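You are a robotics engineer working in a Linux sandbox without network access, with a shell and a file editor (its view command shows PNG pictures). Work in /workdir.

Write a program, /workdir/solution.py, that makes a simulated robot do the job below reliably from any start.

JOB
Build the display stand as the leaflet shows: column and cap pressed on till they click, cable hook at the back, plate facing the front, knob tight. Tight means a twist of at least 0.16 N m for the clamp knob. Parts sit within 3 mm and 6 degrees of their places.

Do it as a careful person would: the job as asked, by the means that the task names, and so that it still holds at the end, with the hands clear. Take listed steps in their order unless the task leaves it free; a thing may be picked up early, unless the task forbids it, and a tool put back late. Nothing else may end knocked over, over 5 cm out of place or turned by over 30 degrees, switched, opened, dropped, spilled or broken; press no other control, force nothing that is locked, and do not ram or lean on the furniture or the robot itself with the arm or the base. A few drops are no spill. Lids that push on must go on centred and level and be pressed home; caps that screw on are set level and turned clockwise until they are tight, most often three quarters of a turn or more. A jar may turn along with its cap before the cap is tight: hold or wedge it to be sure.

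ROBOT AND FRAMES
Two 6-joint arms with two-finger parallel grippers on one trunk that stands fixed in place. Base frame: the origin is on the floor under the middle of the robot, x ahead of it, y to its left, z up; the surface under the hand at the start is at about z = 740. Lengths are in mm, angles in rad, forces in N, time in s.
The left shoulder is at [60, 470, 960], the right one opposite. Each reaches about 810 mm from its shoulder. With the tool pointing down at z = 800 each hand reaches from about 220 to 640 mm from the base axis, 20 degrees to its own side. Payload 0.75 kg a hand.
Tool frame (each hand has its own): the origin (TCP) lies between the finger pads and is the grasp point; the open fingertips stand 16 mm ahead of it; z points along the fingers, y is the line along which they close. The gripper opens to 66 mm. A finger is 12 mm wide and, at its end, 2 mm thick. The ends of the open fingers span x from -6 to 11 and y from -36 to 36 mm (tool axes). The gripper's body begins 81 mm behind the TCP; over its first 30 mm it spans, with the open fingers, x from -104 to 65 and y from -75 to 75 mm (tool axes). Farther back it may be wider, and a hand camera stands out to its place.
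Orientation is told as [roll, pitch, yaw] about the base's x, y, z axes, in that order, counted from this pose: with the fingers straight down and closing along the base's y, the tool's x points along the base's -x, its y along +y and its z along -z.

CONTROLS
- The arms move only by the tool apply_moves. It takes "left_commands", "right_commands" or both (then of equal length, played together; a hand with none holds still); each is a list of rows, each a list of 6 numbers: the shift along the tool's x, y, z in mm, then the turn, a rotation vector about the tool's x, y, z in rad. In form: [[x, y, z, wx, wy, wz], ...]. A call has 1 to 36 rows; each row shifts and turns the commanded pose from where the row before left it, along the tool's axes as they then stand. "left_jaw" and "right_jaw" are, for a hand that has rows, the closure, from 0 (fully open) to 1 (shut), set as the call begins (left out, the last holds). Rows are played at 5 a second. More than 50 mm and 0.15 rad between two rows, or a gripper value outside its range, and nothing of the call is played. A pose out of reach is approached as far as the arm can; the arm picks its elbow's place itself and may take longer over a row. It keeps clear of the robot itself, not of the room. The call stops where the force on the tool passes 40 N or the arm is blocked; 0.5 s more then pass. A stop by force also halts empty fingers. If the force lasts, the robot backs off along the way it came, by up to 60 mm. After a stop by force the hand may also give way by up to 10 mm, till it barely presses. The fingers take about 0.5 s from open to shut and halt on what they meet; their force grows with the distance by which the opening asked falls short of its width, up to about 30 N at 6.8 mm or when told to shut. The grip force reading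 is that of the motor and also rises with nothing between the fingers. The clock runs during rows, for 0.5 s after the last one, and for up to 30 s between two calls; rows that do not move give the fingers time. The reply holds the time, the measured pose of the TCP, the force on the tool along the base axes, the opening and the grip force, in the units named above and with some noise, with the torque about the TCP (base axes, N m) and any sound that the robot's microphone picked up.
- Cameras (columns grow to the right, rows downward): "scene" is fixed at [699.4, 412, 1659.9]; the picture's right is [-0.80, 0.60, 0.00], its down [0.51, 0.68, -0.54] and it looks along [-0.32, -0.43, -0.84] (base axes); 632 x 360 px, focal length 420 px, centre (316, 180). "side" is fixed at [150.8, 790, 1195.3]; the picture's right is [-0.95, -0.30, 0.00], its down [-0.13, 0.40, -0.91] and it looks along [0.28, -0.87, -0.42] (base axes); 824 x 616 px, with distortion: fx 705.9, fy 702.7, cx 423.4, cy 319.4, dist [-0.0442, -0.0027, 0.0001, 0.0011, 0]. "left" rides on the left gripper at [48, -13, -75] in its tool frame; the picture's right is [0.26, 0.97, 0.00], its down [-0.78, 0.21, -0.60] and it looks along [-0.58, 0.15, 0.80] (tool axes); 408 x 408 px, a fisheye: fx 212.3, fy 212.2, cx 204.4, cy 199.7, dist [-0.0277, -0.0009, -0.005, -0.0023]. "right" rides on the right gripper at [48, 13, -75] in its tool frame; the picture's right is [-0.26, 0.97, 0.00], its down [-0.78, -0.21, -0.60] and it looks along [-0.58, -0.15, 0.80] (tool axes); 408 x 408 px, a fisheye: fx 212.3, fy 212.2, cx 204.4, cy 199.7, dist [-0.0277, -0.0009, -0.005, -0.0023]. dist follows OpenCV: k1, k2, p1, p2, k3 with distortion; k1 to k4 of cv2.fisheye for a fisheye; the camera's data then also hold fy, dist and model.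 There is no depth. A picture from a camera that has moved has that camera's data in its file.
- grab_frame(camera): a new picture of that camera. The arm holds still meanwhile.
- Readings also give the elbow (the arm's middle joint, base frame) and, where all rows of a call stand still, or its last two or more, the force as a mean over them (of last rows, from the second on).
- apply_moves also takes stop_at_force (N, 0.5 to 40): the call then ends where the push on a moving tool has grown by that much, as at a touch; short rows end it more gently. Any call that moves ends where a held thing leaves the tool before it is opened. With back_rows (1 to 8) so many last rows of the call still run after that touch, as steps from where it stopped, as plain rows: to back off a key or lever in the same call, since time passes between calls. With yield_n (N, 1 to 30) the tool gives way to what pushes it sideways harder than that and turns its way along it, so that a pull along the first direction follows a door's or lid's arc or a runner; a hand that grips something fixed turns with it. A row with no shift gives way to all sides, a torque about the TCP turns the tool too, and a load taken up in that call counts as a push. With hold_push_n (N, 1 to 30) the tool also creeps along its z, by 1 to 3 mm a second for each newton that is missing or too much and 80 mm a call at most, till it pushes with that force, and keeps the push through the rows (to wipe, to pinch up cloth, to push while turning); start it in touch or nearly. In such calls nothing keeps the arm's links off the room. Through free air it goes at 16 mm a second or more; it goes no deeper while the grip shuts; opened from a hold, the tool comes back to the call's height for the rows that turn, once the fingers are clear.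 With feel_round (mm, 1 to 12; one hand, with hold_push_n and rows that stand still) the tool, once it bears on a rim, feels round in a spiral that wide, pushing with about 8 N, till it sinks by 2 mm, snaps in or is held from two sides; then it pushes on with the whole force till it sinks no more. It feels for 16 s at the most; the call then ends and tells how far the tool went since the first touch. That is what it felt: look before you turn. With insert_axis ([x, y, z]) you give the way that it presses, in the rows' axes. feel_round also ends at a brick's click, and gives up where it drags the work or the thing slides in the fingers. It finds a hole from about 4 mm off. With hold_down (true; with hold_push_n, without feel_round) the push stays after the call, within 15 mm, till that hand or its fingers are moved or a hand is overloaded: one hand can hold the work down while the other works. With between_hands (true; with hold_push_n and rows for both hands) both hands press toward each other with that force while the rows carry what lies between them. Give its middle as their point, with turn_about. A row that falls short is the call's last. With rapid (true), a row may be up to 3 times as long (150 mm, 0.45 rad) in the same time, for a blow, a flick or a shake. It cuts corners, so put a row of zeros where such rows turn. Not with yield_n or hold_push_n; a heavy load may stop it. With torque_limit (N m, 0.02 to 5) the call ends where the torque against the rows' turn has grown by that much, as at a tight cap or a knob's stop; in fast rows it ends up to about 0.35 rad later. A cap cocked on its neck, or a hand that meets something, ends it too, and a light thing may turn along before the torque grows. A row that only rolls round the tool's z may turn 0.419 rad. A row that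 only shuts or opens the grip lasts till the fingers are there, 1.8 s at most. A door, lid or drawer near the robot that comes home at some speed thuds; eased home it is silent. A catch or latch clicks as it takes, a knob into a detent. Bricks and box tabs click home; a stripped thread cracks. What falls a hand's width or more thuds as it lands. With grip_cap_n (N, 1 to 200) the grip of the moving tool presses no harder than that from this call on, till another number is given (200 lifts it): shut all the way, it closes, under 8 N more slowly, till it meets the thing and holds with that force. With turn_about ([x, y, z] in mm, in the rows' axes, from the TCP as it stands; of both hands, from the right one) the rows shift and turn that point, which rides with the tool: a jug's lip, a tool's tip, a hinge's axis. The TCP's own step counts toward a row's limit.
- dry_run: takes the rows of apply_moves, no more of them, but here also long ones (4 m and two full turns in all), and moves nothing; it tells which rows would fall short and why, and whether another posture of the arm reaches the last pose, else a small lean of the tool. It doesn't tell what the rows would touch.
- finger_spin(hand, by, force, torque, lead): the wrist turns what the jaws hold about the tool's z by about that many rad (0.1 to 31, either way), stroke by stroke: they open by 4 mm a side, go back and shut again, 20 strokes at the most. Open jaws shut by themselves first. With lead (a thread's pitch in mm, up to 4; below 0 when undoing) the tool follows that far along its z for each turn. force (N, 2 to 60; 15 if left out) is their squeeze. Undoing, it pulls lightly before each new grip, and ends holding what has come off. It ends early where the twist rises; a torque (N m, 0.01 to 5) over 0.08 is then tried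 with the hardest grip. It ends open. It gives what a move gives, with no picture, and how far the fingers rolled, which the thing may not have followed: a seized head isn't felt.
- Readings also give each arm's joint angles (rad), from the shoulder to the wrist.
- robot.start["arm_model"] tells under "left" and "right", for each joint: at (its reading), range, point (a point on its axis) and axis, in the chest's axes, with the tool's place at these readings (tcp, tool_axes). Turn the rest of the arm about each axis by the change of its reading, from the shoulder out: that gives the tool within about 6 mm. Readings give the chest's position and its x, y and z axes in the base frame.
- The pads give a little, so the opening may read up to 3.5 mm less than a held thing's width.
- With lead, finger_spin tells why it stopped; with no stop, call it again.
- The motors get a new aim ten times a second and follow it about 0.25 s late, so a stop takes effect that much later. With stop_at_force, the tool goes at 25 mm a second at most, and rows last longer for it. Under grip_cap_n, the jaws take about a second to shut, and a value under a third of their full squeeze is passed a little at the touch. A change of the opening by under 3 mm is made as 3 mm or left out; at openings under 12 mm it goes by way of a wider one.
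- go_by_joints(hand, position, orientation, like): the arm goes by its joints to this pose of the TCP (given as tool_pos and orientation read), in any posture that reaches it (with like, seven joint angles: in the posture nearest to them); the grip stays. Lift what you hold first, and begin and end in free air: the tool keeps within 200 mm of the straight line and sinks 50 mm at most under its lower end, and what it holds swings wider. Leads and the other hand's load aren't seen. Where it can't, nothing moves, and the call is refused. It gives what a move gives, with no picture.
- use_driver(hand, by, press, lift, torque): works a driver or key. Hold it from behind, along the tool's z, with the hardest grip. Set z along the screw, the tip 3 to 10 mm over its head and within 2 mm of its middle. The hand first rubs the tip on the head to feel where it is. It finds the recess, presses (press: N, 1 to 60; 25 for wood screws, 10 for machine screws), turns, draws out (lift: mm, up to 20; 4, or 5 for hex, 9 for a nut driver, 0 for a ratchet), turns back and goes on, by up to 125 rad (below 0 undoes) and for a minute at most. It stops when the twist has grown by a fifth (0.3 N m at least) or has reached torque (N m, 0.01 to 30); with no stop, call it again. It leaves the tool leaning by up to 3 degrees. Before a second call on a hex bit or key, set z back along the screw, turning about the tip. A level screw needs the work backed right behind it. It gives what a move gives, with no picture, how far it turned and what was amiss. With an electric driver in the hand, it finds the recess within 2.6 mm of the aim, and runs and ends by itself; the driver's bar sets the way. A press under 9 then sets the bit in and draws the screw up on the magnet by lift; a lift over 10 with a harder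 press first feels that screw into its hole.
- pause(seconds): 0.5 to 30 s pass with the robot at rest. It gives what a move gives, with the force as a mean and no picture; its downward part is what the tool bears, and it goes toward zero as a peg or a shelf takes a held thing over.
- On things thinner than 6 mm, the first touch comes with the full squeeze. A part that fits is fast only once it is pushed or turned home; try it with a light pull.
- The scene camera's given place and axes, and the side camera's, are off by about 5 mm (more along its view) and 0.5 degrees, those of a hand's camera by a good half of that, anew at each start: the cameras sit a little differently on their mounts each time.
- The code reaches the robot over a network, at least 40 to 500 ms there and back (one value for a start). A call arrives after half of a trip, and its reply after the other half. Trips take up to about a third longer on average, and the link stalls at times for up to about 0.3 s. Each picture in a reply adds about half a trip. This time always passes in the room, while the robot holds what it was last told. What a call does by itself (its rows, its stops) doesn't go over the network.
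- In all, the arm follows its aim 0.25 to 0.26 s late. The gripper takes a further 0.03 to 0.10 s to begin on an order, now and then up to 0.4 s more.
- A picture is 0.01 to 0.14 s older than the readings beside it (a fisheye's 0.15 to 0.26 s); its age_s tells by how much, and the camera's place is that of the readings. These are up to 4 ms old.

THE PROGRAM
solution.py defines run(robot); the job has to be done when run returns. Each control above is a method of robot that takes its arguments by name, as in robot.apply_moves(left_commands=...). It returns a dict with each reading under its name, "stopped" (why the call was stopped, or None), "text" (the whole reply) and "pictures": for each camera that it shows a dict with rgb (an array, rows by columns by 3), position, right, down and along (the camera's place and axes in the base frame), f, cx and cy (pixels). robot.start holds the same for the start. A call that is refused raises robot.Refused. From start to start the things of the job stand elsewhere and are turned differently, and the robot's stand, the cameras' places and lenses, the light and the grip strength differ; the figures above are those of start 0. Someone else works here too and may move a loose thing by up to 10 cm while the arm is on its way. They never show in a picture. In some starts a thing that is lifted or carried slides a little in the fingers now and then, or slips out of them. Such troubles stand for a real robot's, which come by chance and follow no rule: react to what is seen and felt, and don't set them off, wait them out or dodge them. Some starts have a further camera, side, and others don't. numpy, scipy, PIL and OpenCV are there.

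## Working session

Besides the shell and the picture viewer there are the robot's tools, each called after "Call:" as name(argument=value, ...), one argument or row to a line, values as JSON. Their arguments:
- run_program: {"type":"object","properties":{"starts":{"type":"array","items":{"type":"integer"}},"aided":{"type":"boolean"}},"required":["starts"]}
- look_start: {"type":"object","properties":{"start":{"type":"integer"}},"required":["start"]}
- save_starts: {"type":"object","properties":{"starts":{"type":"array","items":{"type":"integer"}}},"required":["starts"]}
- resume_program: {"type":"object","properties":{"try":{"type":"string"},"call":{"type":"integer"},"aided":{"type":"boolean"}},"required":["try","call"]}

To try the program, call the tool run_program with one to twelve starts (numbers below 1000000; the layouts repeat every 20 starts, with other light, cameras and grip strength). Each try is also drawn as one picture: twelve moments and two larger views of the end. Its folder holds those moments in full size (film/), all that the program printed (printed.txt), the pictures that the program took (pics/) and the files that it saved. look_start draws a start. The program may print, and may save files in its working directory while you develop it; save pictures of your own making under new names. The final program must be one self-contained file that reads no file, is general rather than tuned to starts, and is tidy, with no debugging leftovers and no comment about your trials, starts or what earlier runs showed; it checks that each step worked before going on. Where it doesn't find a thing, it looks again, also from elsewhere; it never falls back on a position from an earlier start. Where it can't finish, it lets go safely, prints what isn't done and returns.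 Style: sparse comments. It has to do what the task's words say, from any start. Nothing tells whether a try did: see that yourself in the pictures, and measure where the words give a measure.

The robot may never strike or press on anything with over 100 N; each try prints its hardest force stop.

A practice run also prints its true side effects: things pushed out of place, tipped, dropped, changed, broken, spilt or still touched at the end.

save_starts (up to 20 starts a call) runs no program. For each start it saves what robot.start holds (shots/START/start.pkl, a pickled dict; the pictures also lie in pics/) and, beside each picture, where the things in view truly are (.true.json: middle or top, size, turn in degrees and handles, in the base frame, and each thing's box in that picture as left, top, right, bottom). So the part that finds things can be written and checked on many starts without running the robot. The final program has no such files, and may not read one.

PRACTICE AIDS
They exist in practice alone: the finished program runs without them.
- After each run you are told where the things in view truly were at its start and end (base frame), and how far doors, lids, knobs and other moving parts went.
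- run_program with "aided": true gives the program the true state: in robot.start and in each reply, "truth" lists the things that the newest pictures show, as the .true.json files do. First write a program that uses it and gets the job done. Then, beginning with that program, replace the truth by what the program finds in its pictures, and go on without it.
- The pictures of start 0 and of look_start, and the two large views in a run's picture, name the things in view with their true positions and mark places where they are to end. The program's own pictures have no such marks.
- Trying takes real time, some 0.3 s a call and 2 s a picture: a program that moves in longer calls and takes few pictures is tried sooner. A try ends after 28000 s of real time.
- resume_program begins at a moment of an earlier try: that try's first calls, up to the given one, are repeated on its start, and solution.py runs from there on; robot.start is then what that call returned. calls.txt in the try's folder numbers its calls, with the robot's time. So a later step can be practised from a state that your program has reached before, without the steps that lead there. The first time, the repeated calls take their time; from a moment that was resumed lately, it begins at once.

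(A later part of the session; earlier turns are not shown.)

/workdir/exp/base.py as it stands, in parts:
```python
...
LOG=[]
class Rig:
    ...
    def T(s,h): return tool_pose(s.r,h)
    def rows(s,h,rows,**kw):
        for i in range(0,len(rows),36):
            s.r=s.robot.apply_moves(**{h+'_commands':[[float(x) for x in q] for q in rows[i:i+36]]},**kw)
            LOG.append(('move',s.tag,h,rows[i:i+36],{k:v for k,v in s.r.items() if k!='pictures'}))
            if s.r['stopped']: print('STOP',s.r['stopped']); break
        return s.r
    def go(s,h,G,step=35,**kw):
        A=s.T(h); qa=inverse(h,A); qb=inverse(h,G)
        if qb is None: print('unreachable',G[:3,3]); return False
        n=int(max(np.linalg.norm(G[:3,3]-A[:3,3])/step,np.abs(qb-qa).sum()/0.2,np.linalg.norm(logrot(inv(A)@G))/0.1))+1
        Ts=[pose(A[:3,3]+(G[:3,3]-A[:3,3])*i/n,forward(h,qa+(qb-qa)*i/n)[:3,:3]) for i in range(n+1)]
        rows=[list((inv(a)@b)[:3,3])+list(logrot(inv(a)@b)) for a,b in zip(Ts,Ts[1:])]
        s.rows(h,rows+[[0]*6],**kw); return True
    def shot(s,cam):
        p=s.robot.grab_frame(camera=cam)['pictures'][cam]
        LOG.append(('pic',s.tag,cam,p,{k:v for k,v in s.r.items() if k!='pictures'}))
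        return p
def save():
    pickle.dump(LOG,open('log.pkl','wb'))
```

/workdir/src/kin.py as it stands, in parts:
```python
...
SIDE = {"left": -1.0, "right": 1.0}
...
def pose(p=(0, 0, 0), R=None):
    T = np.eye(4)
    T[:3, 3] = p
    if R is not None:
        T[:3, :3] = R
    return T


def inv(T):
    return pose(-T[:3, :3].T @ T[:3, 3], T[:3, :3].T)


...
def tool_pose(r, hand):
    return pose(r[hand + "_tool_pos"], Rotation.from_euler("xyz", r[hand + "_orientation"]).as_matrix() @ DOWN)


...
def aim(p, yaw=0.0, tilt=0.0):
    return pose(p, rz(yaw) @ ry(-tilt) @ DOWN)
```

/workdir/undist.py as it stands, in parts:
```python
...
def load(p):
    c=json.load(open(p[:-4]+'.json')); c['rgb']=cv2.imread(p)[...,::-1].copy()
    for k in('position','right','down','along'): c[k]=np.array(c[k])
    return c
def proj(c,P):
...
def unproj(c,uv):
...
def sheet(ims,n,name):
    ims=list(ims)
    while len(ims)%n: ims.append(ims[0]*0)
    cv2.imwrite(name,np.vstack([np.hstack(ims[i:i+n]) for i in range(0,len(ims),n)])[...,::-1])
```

View /workdir/pics/a.png

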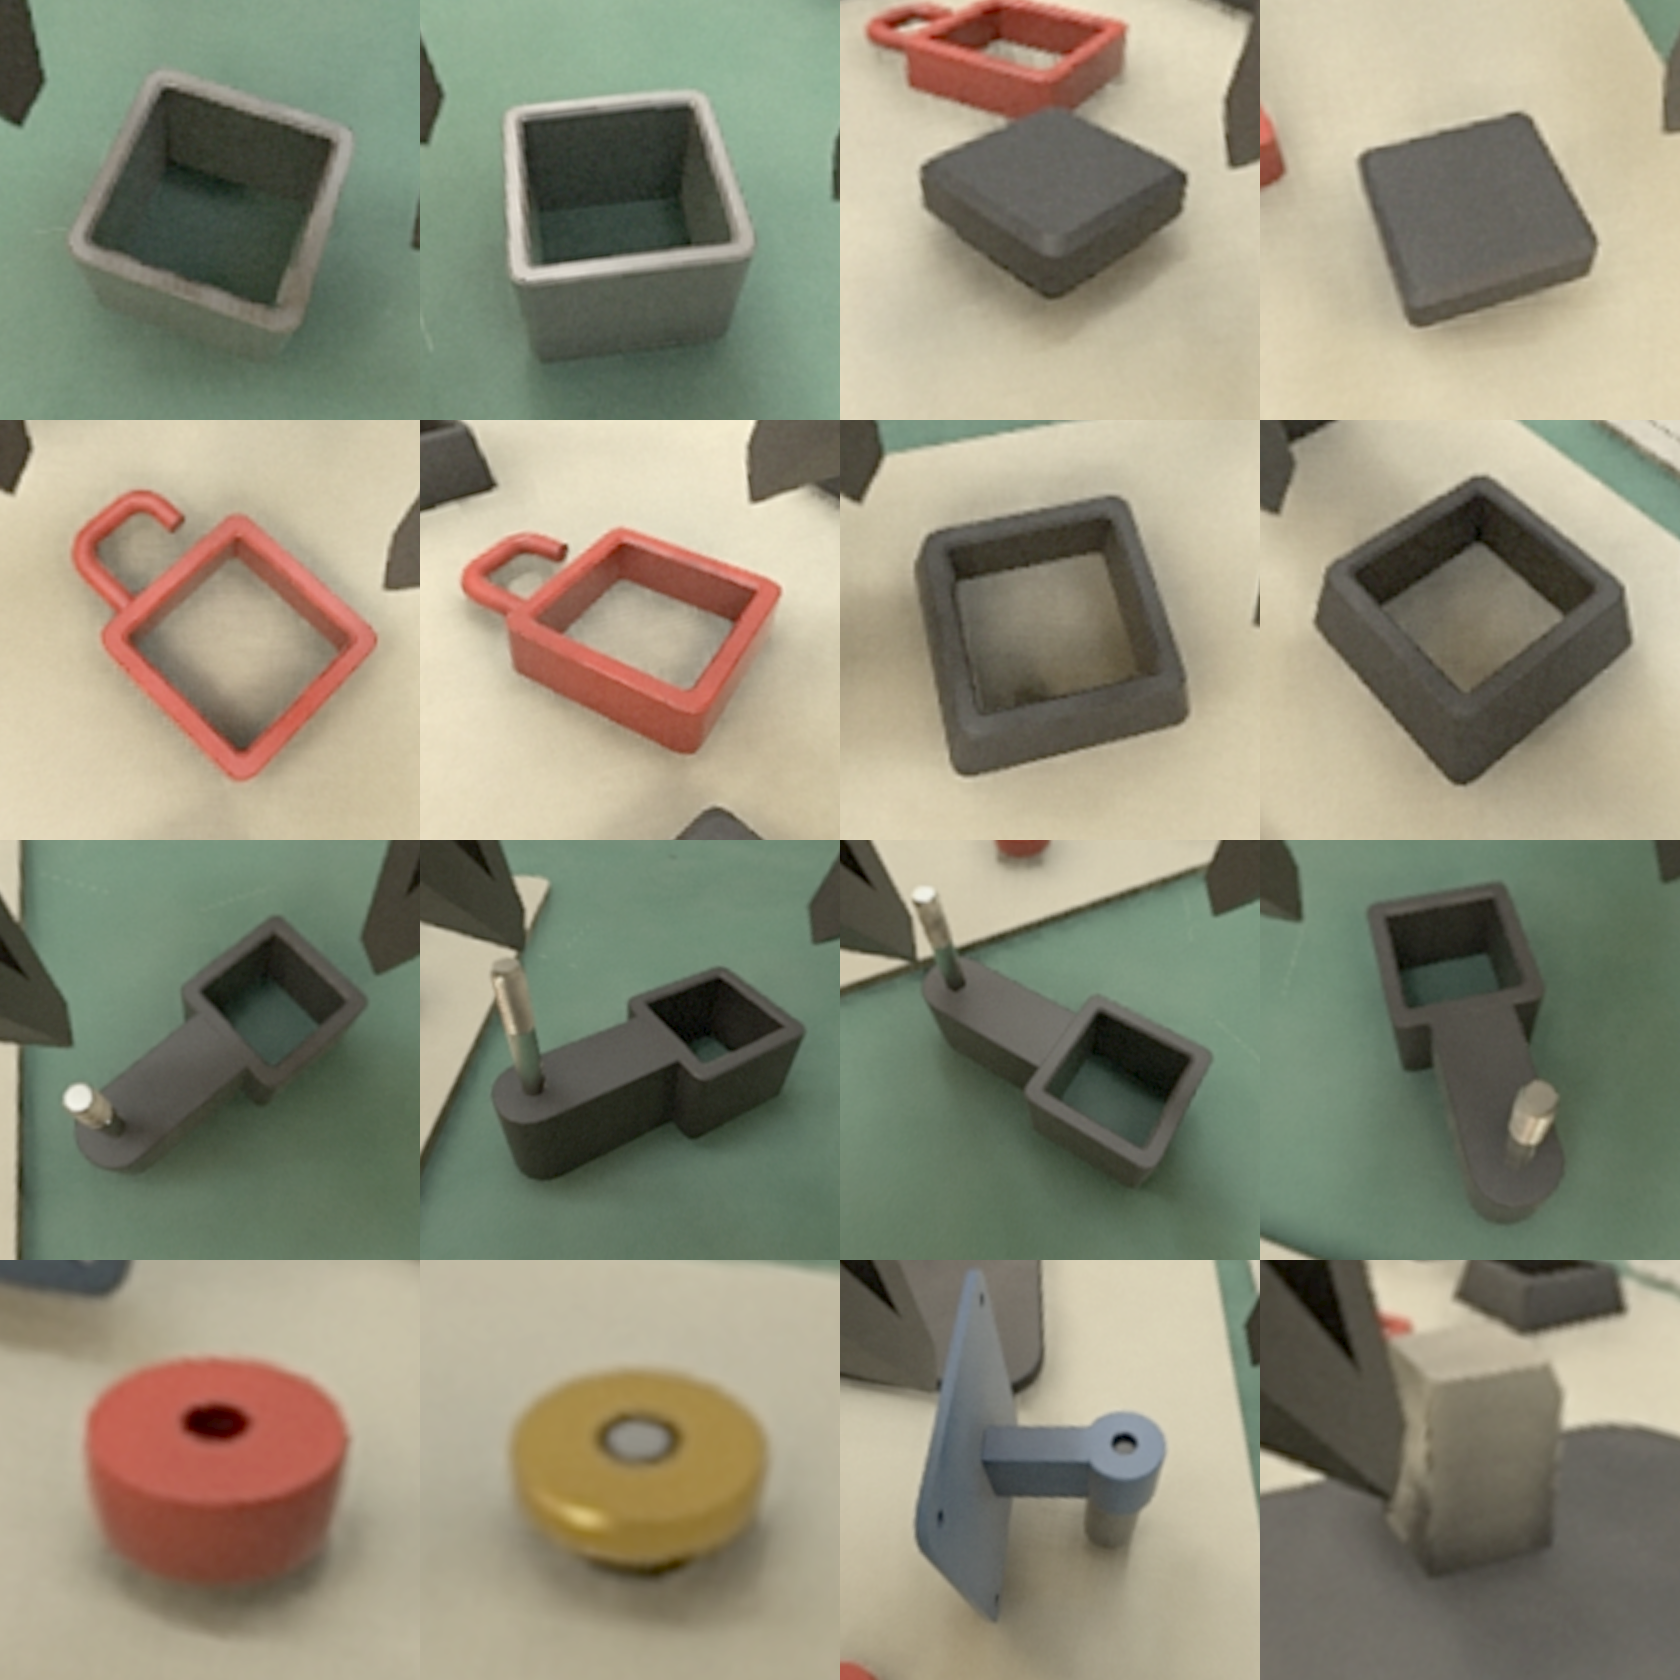

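```bash
cd /workdir; cat > exp/e2.py <<'EOF'
def run(robot):
    g=Rig(robot); LOG.append(('start','',None,None,robot.start))
    for h in SIDE:
        s=SIDE[h]
        U=g.T(h).copy(); U[2,3]=1040; g.go(h,U)
        g.go(h,aim([300,-s*330,1020],s*0.5))
    for h in SIDE:
        s=SIDE[h]
        g.tag='fingers'
        # face the wall / board
        g.go(h,aim([400,-s*150,1020],s*0.5,0))
        g.go(h,aim([380,-s*170,860],s*1.3,-0.35))
        for j in (0,0.3,0.6,1.0):
            r=g.rows(h,[[0]*6]*4,**{h+'_jaw':j}); g.shot(h); print(h,j,r[h+'_width'],r[h+'_grasp_force'])
        g.rows(h,[[0]*6]*2,**{h+'_jaw':0})
        g.go(h,aim([400,-s*150,1020],s*0.5,0))
        g.tag='survey'
        for p,yaw,tilt in (([330,-s*300,1000],0,-0.3),([430,-s*250,1000],0,-0.3),([380,-s*100,1000],s*0.8,-0.3),([380,-s*100,1000],s*0.8,0.3),([380,-s*100,1000],s*2.0,0),([380,-s*150,1000],-s*0.5,0),([330,-s*330,1000],s*0.5,0.1)):
            if g.go(h,aim(p,yaw,tilt)): g.shot(h)
    g.tag='hand'
    g.go('right',aim([380,-60,1000],0,0))
    g.go('left',aim([380,90,1050],-1.57,0.9)); g.shot('left'); g.shot('side')
    g.go('right',aim([380,-80,1000],1.57,0)); g.shot('left'); g.shot('side')
    save()
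EOF
cat src/kin.py exp/base.py exp/e2.py > solution.py
```

```text
(no output)
```

Call:
run_program(
  starts=[0,4,7,10,16],
)

```text
start 0: the program ran to its end; ended at 113 s after 63 calls; force stops 0; side effects: none; picture: runs/004_start0/film.png
truly, at the start (base frame, mm): display stand foot middle [402.0, -68.0, 776.0], turned -7.0 degrees; column boot middle [535.0, 130.0, 758.0], turned -90.0 degrees; cable clip middle [433.0, 117.0, 755.0], turned -69.0 degrees; height spacer middle [416.0, 352.0, 757.0], turned 164.0 degrees; height spacer middle [306.0, 333.0, 757.0], turned -41.0 degrees; stand arm middle [398.0, -435.0, 779.0], turned -146.0 degrees; swivel washer middle [535.0, -325.0, 758.0], turned -90.0 degrees; mounting plate middle [512.0, -230.0, 799.0], turned -90.0 degrees; stand column middle [540.0, 230.0, 848.0], turned -90.0 degrees; clamp knob middle [437.0, -308.0, 756.0], turned 61.0 degrees; column cap middle [356.0, 153.0, 757.0], turned 5.0 degrees; cream parts board middle [445.0, -40.0, 774.0], turned -90.0 degrees; display stand leaflet middle [715.0, -40.0, 873.0], turned -90.0 degrees
truly, at the end (base frame, mm): display stand foot middle [402.0, -68.0, 776.0], turned -7.0 degrees; column boot middle [535.0, 130.0, 758.0], turned -90.0 degrees; cable clip middle [433.0, 117.0, 755.0], turned -69.0 degrees; height spacer middle [416.0, 352.0, 757.0], turned 164.0 degrees; height spacer middle [306.0, 333.0, 757.0], turned -41.0 degrees; stand arm middle [398.0, -435.0, 779.0], turned -146.0 degrees; swivel washer middle [535.0, -325.0, 758.0], turned -90.0 degrees; mounting plate middle [512.0, -230.0, 799.0], turned -90.0 degrees; stand column middle [540.0, 230.0, 848.0], turned -90.0 degrees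; clamp knob middle [437.0, -308.0, 756.0], turned 61.0 degrees; column cap middle [356.0, 153.0, 757.0], turned 5.0 degrees; cream parts board middle [445.0, -40.0, 774.0], turned -90.0 degrees; display stand leaflet middle [715.0, -40.0, 873.0], turned -90.0 degrees
left 0 66.0 0.1
left 0.3 46.1 0.1
left 0.6 25.9 0.1
left 1.0 0.0 23.4
right 0 66.0 0.1
right 0.3 46.1 0.1
right 0.6 25.9 0.1
right 1.0 0.0 23.4

start 4: the program ran to its end; ended at 115 s after 63 calls; force stops 0; side effects: none; picture: runs/004_start4/film.png
truly, at the start (base frame, mm): display stand foot middle [395.0, -11.0, 776.0], turned -174.0 degrees; column boot middle [549.0, 146.0, 758.0], turned 123.0 degrees; cable clip middle [439.0, 130.0, 755.0], turned -90.0 degrees; height spacer middle [429.0, 288.0, 764.0], turned 43.0 degrees; height spacer middle [308.0, 221.0, 765.0], turned -76.0 degrees; stand arm middle [333.0, -314.0, 787.0], turned 67.0 degrees; swivel washer middle [535.0, -325.0, 758.0], turned -90.0 degrees; mounting plate middle [512.0, -230.0, 799.0], turned -90.0 degrees; stand column middle [540.0, 230.0, 848.0], turned -90.0 degrees; clamp knob middle [455.0, -325.0, 756.0], turned -90.0 degrees; column cap middle [345.0, 130.0, 757.0], turned -90.0 degrees; cream parts board middle [445.0, -40.0, 774.0], turned -90.0 degrees; display stand leaflet middle [715.0, -37.0, 873.0], turned -90.0 degrees
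truly, at the end (base frame, mm): display stand foot middle [395.0, -11.0, 776.0], turned -174.0 degrees; column boot middle [549.0, 146.0, 758.0], turned 123.0 degrees; cable clip middle [439.0, 130.0, 755.0], turned -90.0 degrees; height spacer middle [429.0, 288.0, 764.0], turned 43.0 degrees; height spacer middle [308.0, 221.0, 765.0], turned -76.0 degrees; stand arm middle [333.0, -314.0, 787.0], turned 67.0 degrees; swivel washer middle [535.0, -325.0, 758.0], turned -90.0 degrees; mounting plate middle [512.0, -230.0, 799.0], turned -90.0 degrees; stand column middle [540.0, 230.0, 848.0], turned -90.0 degrees; clamp knob middle [455.0, -325.0, 756.0], turned -90.0 degrees; column cap middle [345.0, 130.0, 757.0], turned -90.0 degrees; cream parts board middle [445.0, -40.0, 774.0], turned -90.0 degrees; display stand leaflet middle [715.0, -37.0, 873.0], turned -90.0 degrees
left 0 66.0 0.0
left 0.3 45.9 0.0
left 0.6 26.0 0.1
left 1.0 0.0 25.4
right 0 66.0 0.1
right 0.3 45.9 0.0
right 0.6 26.0 0.0
right 1.0 0.0 25.8

start 7: the program ran to its end; ended at 113 s after 63 calls; force stops 0; side effects: none; picture: runs/004_start7/film.png
truly, at the start (base frame, mm): display stand foot middle [495.0, -140.0, 776.0], turned -90.0 degrees; column boot middle [585.0, 30.0, 758.0], turned -90.0 degrees; cable clip middle [476.0, 51.0, 755.0], turned -166.0 degrees; height spacer middle [331.0, 172.0, 763.0], turned 121.0 degrees; height spacer middle [473.0, 207.0, 761.0], turned 9.0 degrees; stand arm middle [378.0, -379.0, 787.0], turned 103.0 degrees; swivel washer middle [585.0, -425.0, 758.0], turned -90.0 degrees; mounting plate middle [562.0, -330.0, 799.0], turned -90.0 degrees; stand column middle [590.0, 130.0, 848.0], turned -90.0 degrees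; clamp knob middle [517.0, -413.0, 756.0], turned -179.0 degrees; column cap middle [402.0, 14.0, 757.0], turned 25.0 degrees; cream parts board middle [495.0, -140.0, 774.0], turned -90.0 degrees
truly, at the end (base frame, mm): display stand foot middle [495.0, -140.0, 776.0], turned -90.0 degrees; column boot middle [585.0, 30.0, 758.0], turned -90.0 degrees; cable clip middle [476.0, 51.0, 755.0], turned -166.0 degrees; height spacer middle [331.0, 172.0, 763.0], turned 121.0 degrees; height spacer middle [473.0, 207.0, 761.0], turned 9.0 degrees; stand arm middle [378.0, -379.0, 787.0], turned 103.0 degrees; swivel washer middle [585.0, -425.0, 758.0], turned -90.0 degrees; mounting plate middle [562.0, -330.0, 799.0], turned -90.0 degrees; stand column middle [590.0, 130.0, 848.0], turned -90.0 degrees; clamp knob middle [517.0, -413.0, 756.0], turned -179.0 degrees; column cap middle [402.0, 14.0, 757.0], turned 25.0 degrees; cream parts board middle [495.0, -140.0, 774.0], turned -90.0 degrees; display stand leaflet middle [764.0, -149.0, 873.0], turned -88.0 degrees
left 0 66.0 0.0
left 0.3 45.9 0.1
left 0.6 26.1 0.0
left 1.0 0.0 25.4
right 0 66.0 0.1
right 0.3 45.9 0.1
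right 0.6 26.1 0.0
right 1.0 0.0 25.4

start 10: the program ran to its end; ended at 113 s after 63 calls; force stops 0; side effects: none; picture: runs/004_start10/film.png
truly, at the start (base frame, mm): display stand foot middle [495.0, -90.0, 776.0], turned -90.0 degrees; column boot middle [517.0, 183.0, 758.0], turned 82.0 degrees; cable clip middle [489.0, 80.0, 755.0], turned -90.0 degrees; height spacer middle [438.0, 165.0, 765.0], turned 161.0 degrees; height spacer middle [394.0, 307.0, 757.0], turned -18.0 degrees; stand arm middle [436.0, -452.0, 779.0], turned 90.0 degrees; swivel washer middle [585.0, -375.0, 758.0], turned -90.0 degrees; mounting plate middle [562.0, -280.0, 799.0], turned -90.0 degrees; stand column middle [590.0, 180.0, 848.0], turned -90.0 degrees; clamp knob middle [505.0, -375.0, 756.0], turned -90.0 degrees; column cap middle [375.0, 87.0, 757.0], turned -80.0 degrees; cream parts board middle [495.0, -90.0, 774.0], turned -90.0 degrees; display stand leaflet middle [766.0, -97.0, 873.0], turned -91.0 degrees
truly, at the end (base frame, mm): display stand foot middle [495.0, -90.0, 776.0], turned -90.0 degrees; column boot middle [517.0, 183.0, 758.0], turned 82.0 degrees; cable clip middle [489.0, 80.0, 755.0], turned -90.0 degrees; height spacer middle [438.0, 165.0, 765.0], turned 161.0 degrees; height spacer middle [394.0, 307.0, 757.0], turned -18.0 degrees; stand arm middle [436.0, -452.0, 779.0], turned 90.0 degrees; swivel washer middle [585.0, -375.0, 758.0], turned -90.0 degrees; mounting plate middle [562.0, -280.0, 799.0], turned -90.0 degrees; stand column middle [590.0, 180.0, 848.0], turned -90.0 degrees; clamp knob middle [505.0, -375.0, 756.0], turned -90.0 degrees; column cap middle [375.0, 87.0, 757.0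], turned -80.0 degrees; cream parts board middle [495.0, -90.0, 774.0], turned -90.0 degrees; display stand leaflet middle [766.0, -97.0, 873.0], turned -91.0 degrees
left 0 66.0 0.1
left 0.3 46.0 0.1
left 0.6 26.0 0.1
left 1.0 0.0 25.6
right 0 66.0 0.1
right 0.3 46.0 0.0
right 0.6 26.0 0.1
right 1.0 0.0 25.8

start 16: the program ran to its end; ended at 105 s after 63 calls; force stops 0; side effects: none; picture: runs/004_start16/film.png
truly, at the start (base frame, mm): display stand foot middle [451.0, -25.0, 776.0], turned 171.0 degrees; column boot middle [535.0, 130.0, 758.0], turned -90.0 degrees; cable clip middle [439.0, 130.0, 755.0], turned -90.0 degrees; height spacer middle [284.0, 261.0, 764.0], turned 54.0 degrees; height spacer middle [396.0, 219.0, 765.0], turned -74.0 degrees; stand arm middle [363.0, -250.0, 787.0], turned 172.0 degrees; swivel washer middle [535.0, -325.0, 758.0], turned -90.0 degrees; mounting plate middle [512.0, -230.0, 799.0], turned -90.0 degrees; stand column middle [540.0, 230.0, 848.0], turned -90.0 degrees; clamp knob middle [471.0, -342.0, 756.0], turned 149.0 degrees; column cap middle [345.0, 130.0, 757.0], turned -90.0 degrees; cream parts board middle [445.0, -40.0, 774.0], turned -90.0 degrees; display stand leaflet middle [715.0, -40.0, 873.0], turned -90.0 degrees
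truly, at the end (base frame, mm): display stand foot middle [451.0, -25.0, 776.0], turned 171.0 degrees; column boot middle [535.0, 130.0, 758.0], turned -90.0 degrees; cable clip middle [439.0, 130.0, 755.0], turned -90.0 degrees; height spacer middle [284.0, 261.0, 764.0], turned 54.0 degrees; height spacer middle [396.0, 219.0, 765.0], turned -74.0 degrees; stand arm middle [363.0, -250.0, 787.0], turned 172.0 degrees; swivel washer middle [535.0, -325.0, 758.0], turned -90.0 degrees; mounting plate middle [512.0, -230.0, 799.0], turned -90.0 degrees; stand column middle [540.0, 230.0, 848.0], turned -90.0 degrees; clamp knob middle [471.0, -342.0, 756.0], turned 149.0 degrees; column cap middle [345.0, 130.0, 757.0], turned -90.0 degrees; cream parts board middle [445.0, -40.0, 774.0], turned -90.0 degrees; display stand leaflet middle [715.0, -40.0, 873.0], turned -90.0 degrees
left 0 65.9 0.0
left 0.3 46.1 0.1
left 0.6 26.0 0.0
left 1.0 0.0 25.9
right 0 65.9 0.1
right 0.3 46.1 0.1
right 0.6 26.0 0.1
right 1.0 0.0 25.6
```

```bash
cd /workdir; ls runs; python3 - <<'EOF'
from undist import *
import pickle,glob
L=pickle.load(open(glob.glob('runs/004*/log.pkl')[0],'rb'))
P=[l for l in L if l[0]=='pic']
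sheet([l[3]['rgb'] for l in P if l[2]!='side'],6,'pics/a.png')
S=[l[3]['rgb'] for l in P if l[2]=='side']
sheet([cv2.resize((255*(s[:350,250:750]/255.)**.6).astype(np.uint8),None,fx=1.8,fy=1.8,interpolation=cv2.INTER_CUBIC) for s in S],2,'pics/b.png')
EOF
```

```text
002_start2
003_start0
004_start0
004_start10
004_start16
004_start4
004_start7
```

View /workdir/pics/a.png

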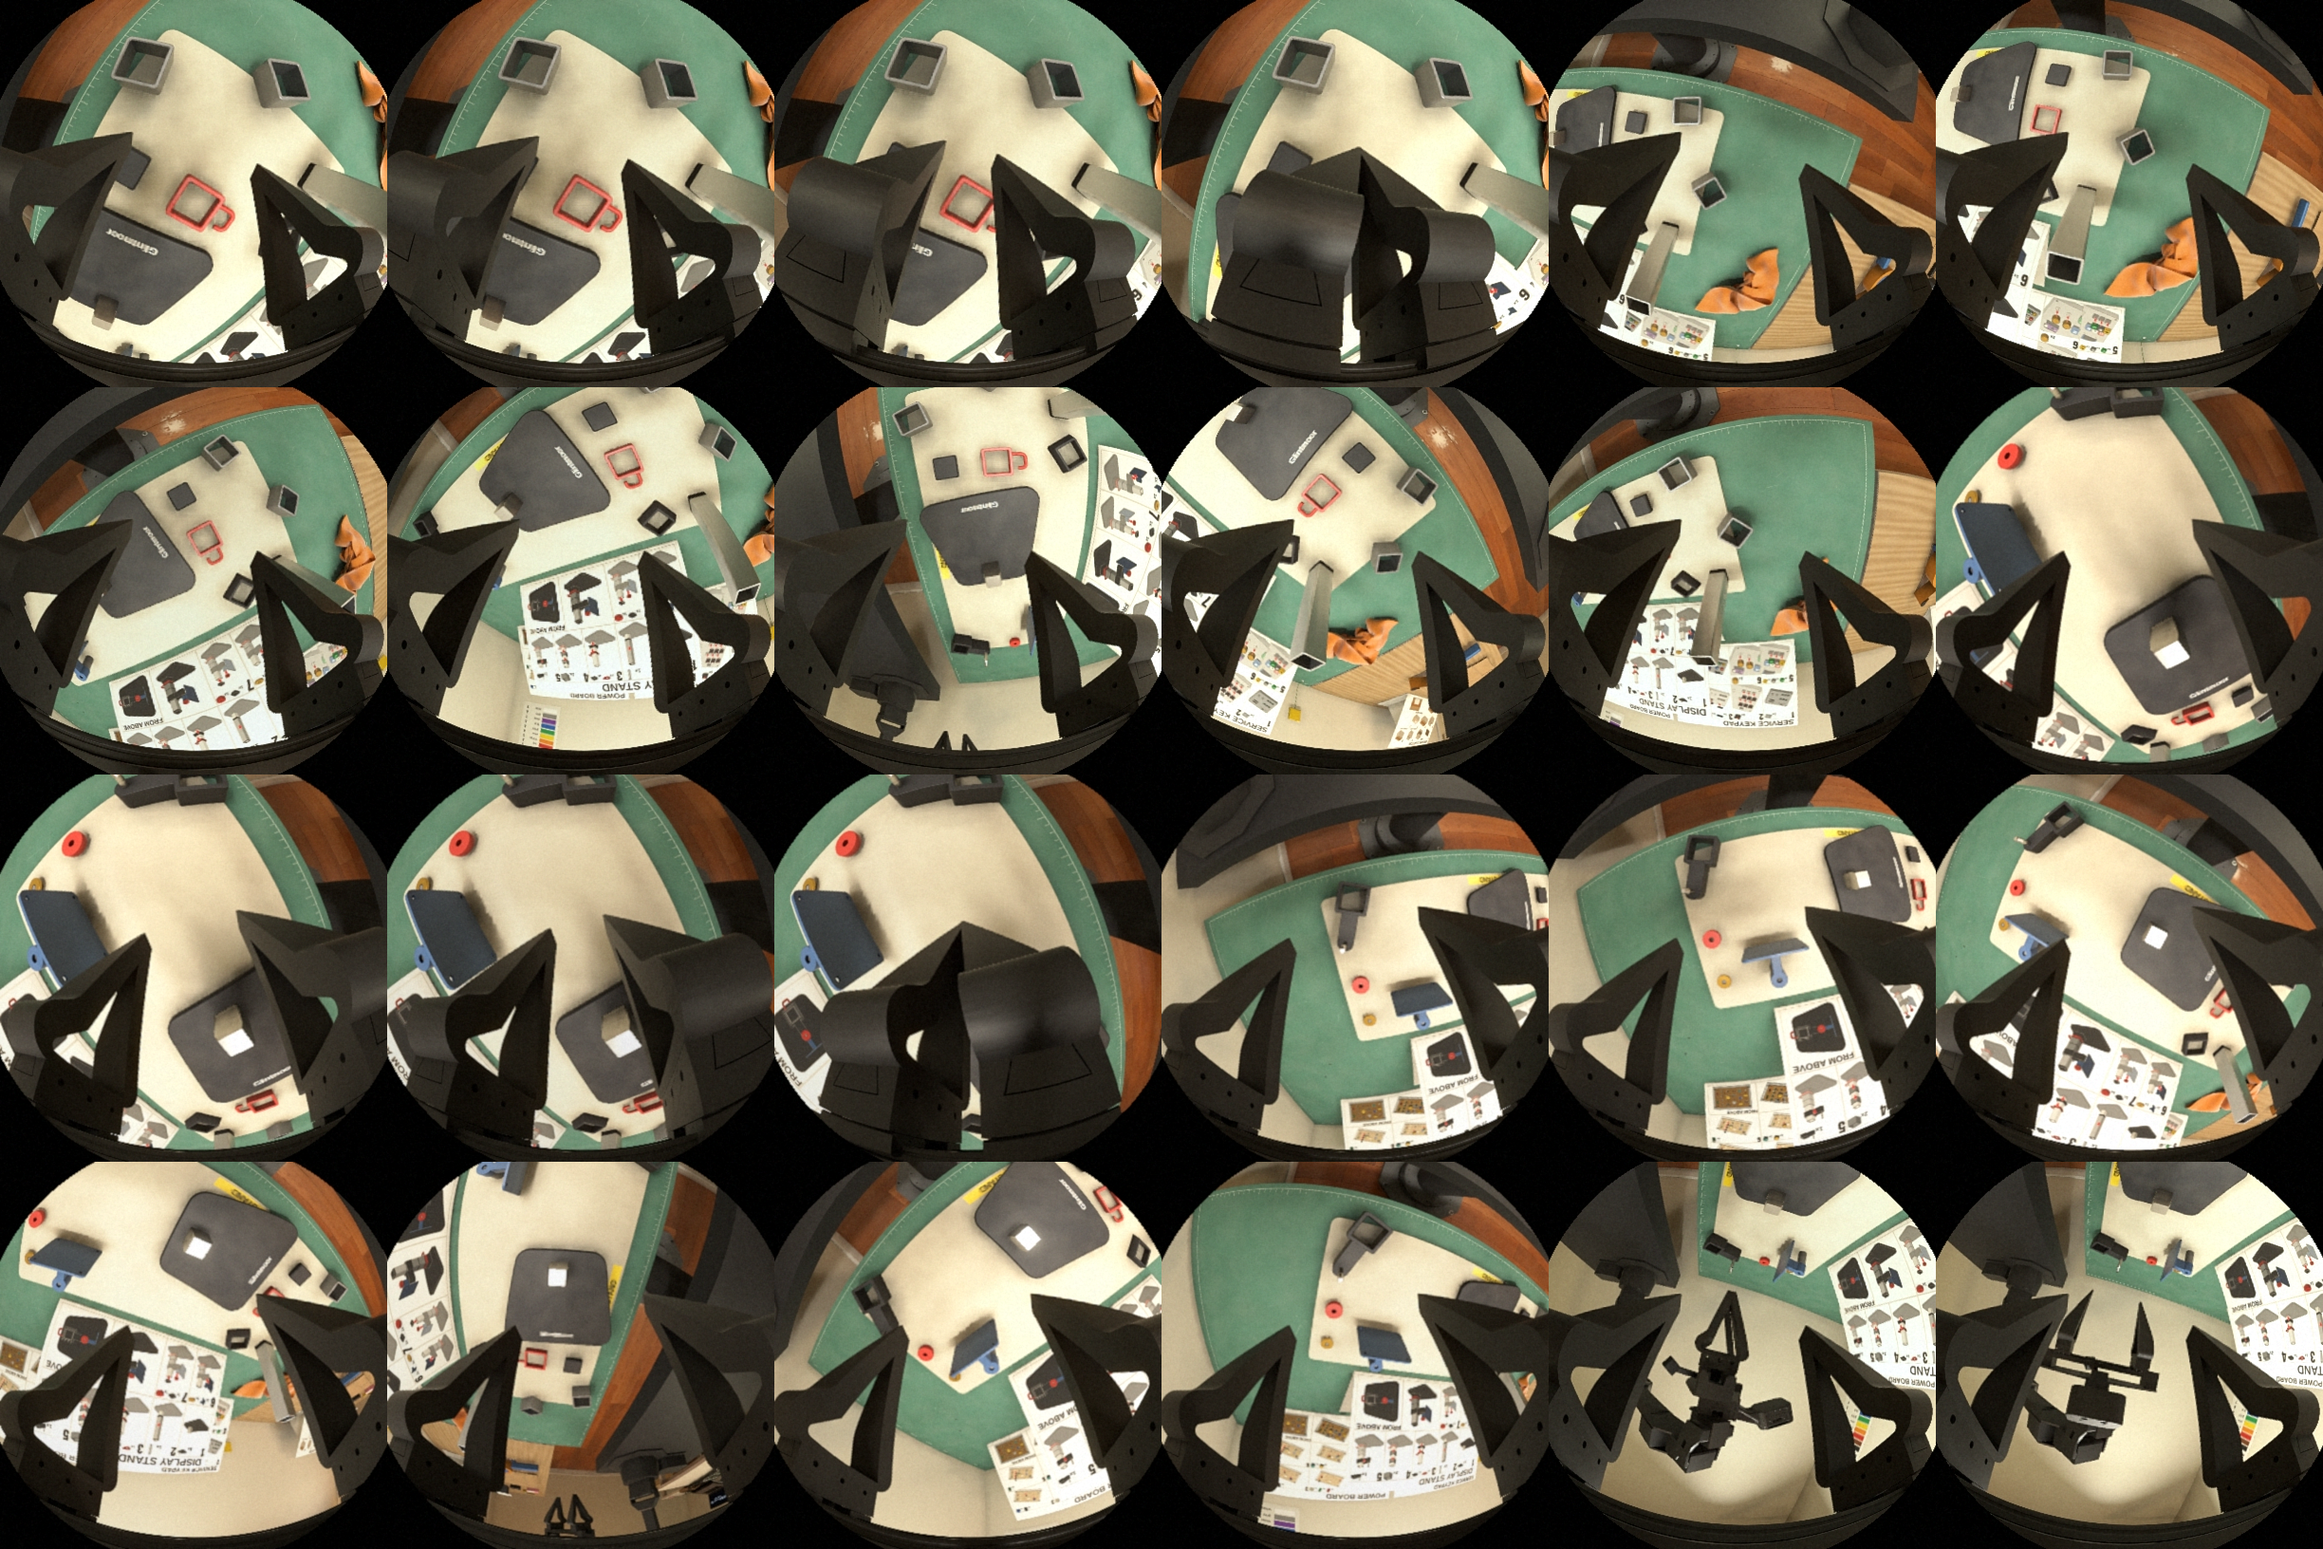

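View /workdir/pics/b.png

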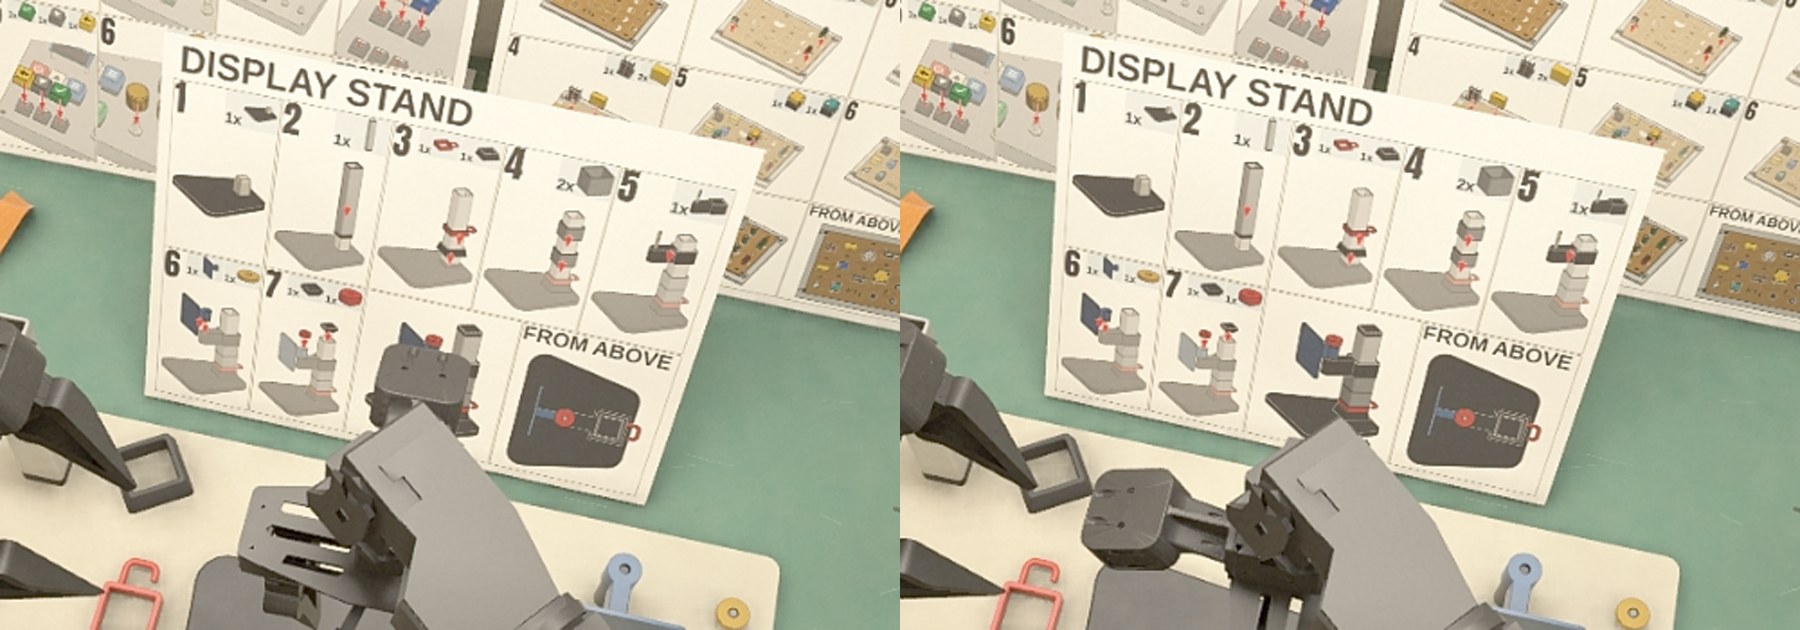

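```bash
cd /workdir; python3 - <<'EOF'
from undist import *
import pickle,glob
ims=[]
L=pickle.load(open('runs/004_start4/log.pkl','rb'))
P=[l for l in L if l[0]=='pic' and l[1]=='fingers']
for i in (4,6):
    im=(255*(P[i][3]['rgb'][120:400]/255.)**0.5).astype(np.uint8)
    im=cv2.resize(im,None,fx=4,fy=4,interpolation=cv2.INTER_CUBIC)
    for u in range(0,408,20):
        cv2.putText(im,str(u),(u*4-10,14),0,0.45,(255,0,0),1)
        for v in range(120,400,20): cv2.circle(im,(u*4+2,(v-120)*4+2),1,(255,0,0),-1)
    for v in range(140,400,20): cv2.putText(im,str(v),(0,(v-120)*4+6),0,0.45,(255,0,0),1)
    ims.append(im)
sheet(ims[:1],1,'pics/a.png');sheet(ims[1:],1,'pics/b.png')
EOF
```

```text
(no output)
```

View /workdir/pics/a.png

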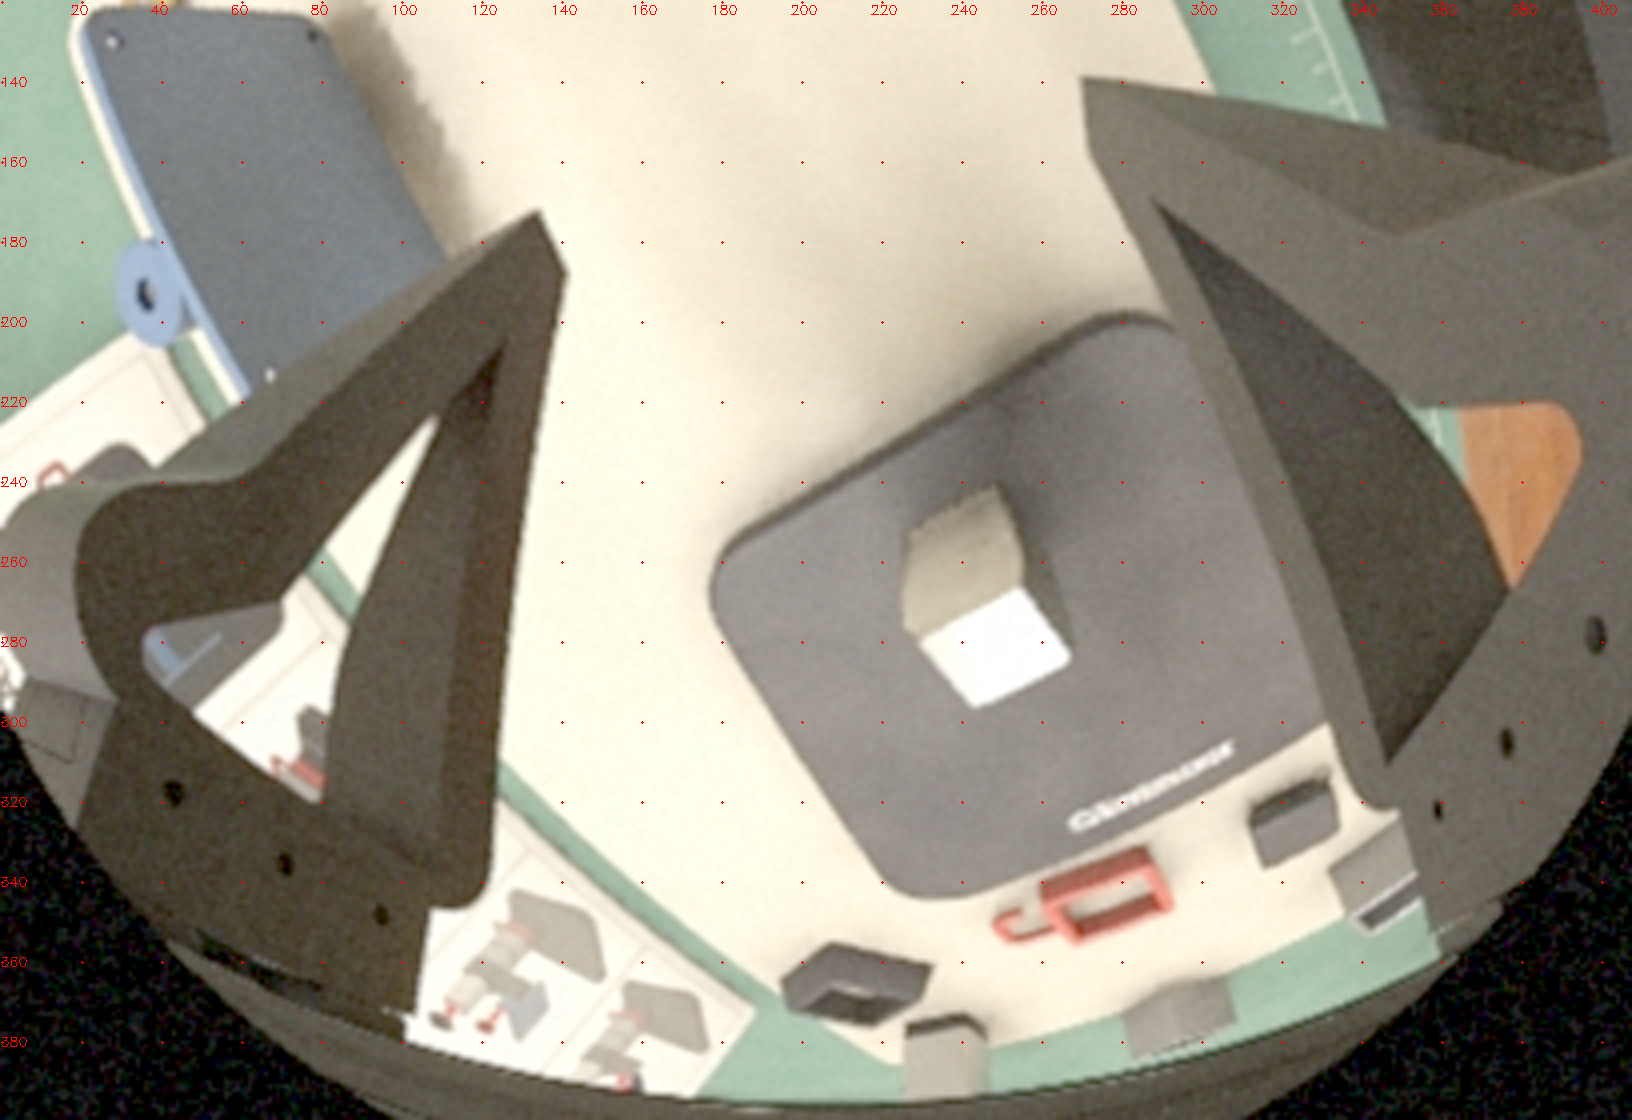

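View /workdir/pics/b.png

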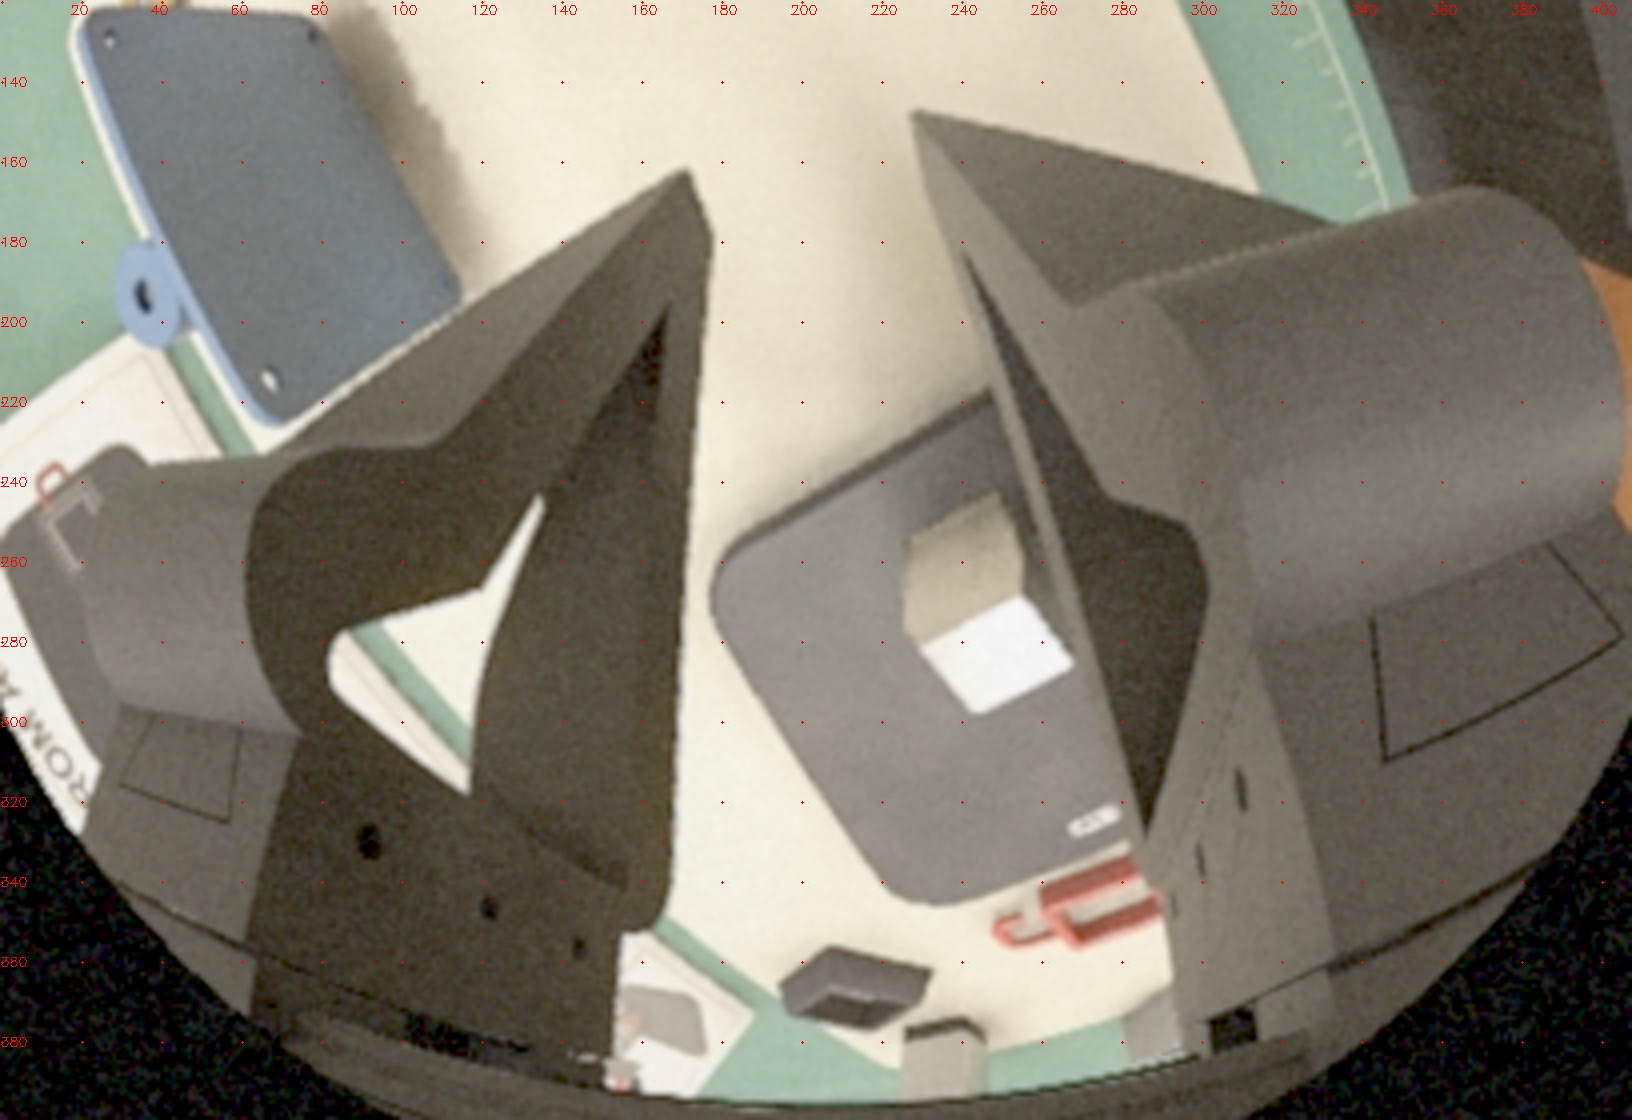

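```bash
cd /workdir; python3 - <<'EOF'
from undist import *
import pickle
from scipy.optimize import least_squares
exec(open('src/kin.py').read())
L=pickle.load(open('runs/004_start4/log.pkl','rb'))
P=[l for l in L if l[0]=='pic' and l[1]=='fingers']
c=dict(P[4][3]); C=inv(tool_pose(P[4][4],'right'))@pose(c['position'],np.c_[c['right'],c['down'],c['along']])
c.update(position=C[:3,3],right=C[:3,0],down=C[:3,1],along=C[:3,2])
pts={'A':[(539,209),(1081,75),(688,169),(914,109)],'B':[(567,270),(1090,154),(713,236),(928,190)],'D':[(245,480),(1398,235),(437,445),(1073,304)],
'hole tip':[(503,345),(1155,198),(672,303),(962,246)],'h1':[(174,793),(1596,634),(369,841),(1241,788)],'h2':[(285,863),(1507,742),(489,908),(1201,860)],'h3':[(381,914),(1438,810),(579,946),(1175,905)],
'notch':[(430,908),(1400,808),(622,932),(1168,915)],'bumpend':[(116,699),None,(302,737),(1255,650)],'bumpout':[(20,680),None,(120,703),None],'bumpend2':[None,None,(120,703),(1615,510)]}
px=lambda p:np.array([(p[0]-2)/4,(p[1]-2)/4+120])
W=[(-1,33),(1,33),(-1,13),(1,13)]
def res(v):
    cc=dict(c); cc['position']=c['position']+v[:3]; r=[v[:3]*0.3]
    for i,(k,o) in enumerate(pts.items()):
        x,y,z=v[3+3*i:6+3*i]
        for (s,w),p in zip(W,o):
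            if p: r.append(proj(cc,np.array([x,s*(w+y),z]))-px(p))
    return np.concatenate(r)
s=least_squares(res,np.r_[0,0,0,np.tile([0,0,-20.],len(pts))],loss='soft_l1')
print(s.x[:3].round(1),np.abs(s.fun).round(1).max())
for i,k in enumerate(pts): print(k,s.x[3+3*i:6+3*i].round(1))
c['position']=c['position']+s.x[:3]
def onplane(p,y):
    d=unproj(c,px(p)); return (c['position']+d*(y-c['position'][1])/d[1]).round(1)
for p in [(490,870),(470,903),(160,485),(100,502),(76,570),(90,650),(405,1040),(80,820)]: print(p,onplane(p,-33))
# bottom rail boundary
for p in [(405,1040),(800,1100),(1200,1057),(1440,955)]:
    d=unproj(c,px(p)); print(p,(d/-d[0]).round(2))
# outer silhouette planes
for a,b,sg,w in (((539,209),(152,470),-1,33),((1081,75),(1565,173),1,33),((688,169),(245,455),-1,13),((914,109),(1340,224),1,13)):
    n=np.cross(unproj(c,px(a)),unproj(c,px(b))); n/=np.linalg.norm(n); n[1]*=sg; print(n.round(3))
EOF
```

```text
[-0.  -0.3 -0. ] 6.8
A [10.   0.6 14.6]
B [ 0.9  0.1 12.9]
D [ 21.    6.  -40.6]
hole tip [ 3.9  2.1 -5. ]
h1 [ 14.    8.  -64.6]
h2 [  2.3   7.8 -64.6]
h3 [ -9.5   7.6 -64.6]
notch [-16.8   8.2 -61.8]
bumpend [ 20.7   8.3 -61.5]
bumpout [ 21.4  26.5 -62. ]
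bumpend2 [ 21.5  26.3 -62.1]
(490, 870) [-13.7 -33.  -57.4]
(470, 903) [-11.7 -33.  -61.4]
(160, 485) [ 29.  -33.  -50.3]
(100, 502) [ 31.8 -33.  -54.5]
(76, 570) [ 31. -33. -59.]
(90, 650) [ 28.  -33.  -62.1]
(405, 1040) [ -6.1 -33.  -76.1]
(80, 820) [ 24.8 -33.  -71.7]
(405, 1040) [-1.   -0.84 -0.02]
(800, 1100) [-1.   -0.29 -0.02]
(1200, 1057) [-1.    0.14 -0.03]
(1440, 955) [-1.    0.44 -0.02]
[0.932 0.218 0.288]
[-0.902 -0.294 -0.316]
[0.913 0.25  0.322]
[-0.836 -0.421 -0.351]
```

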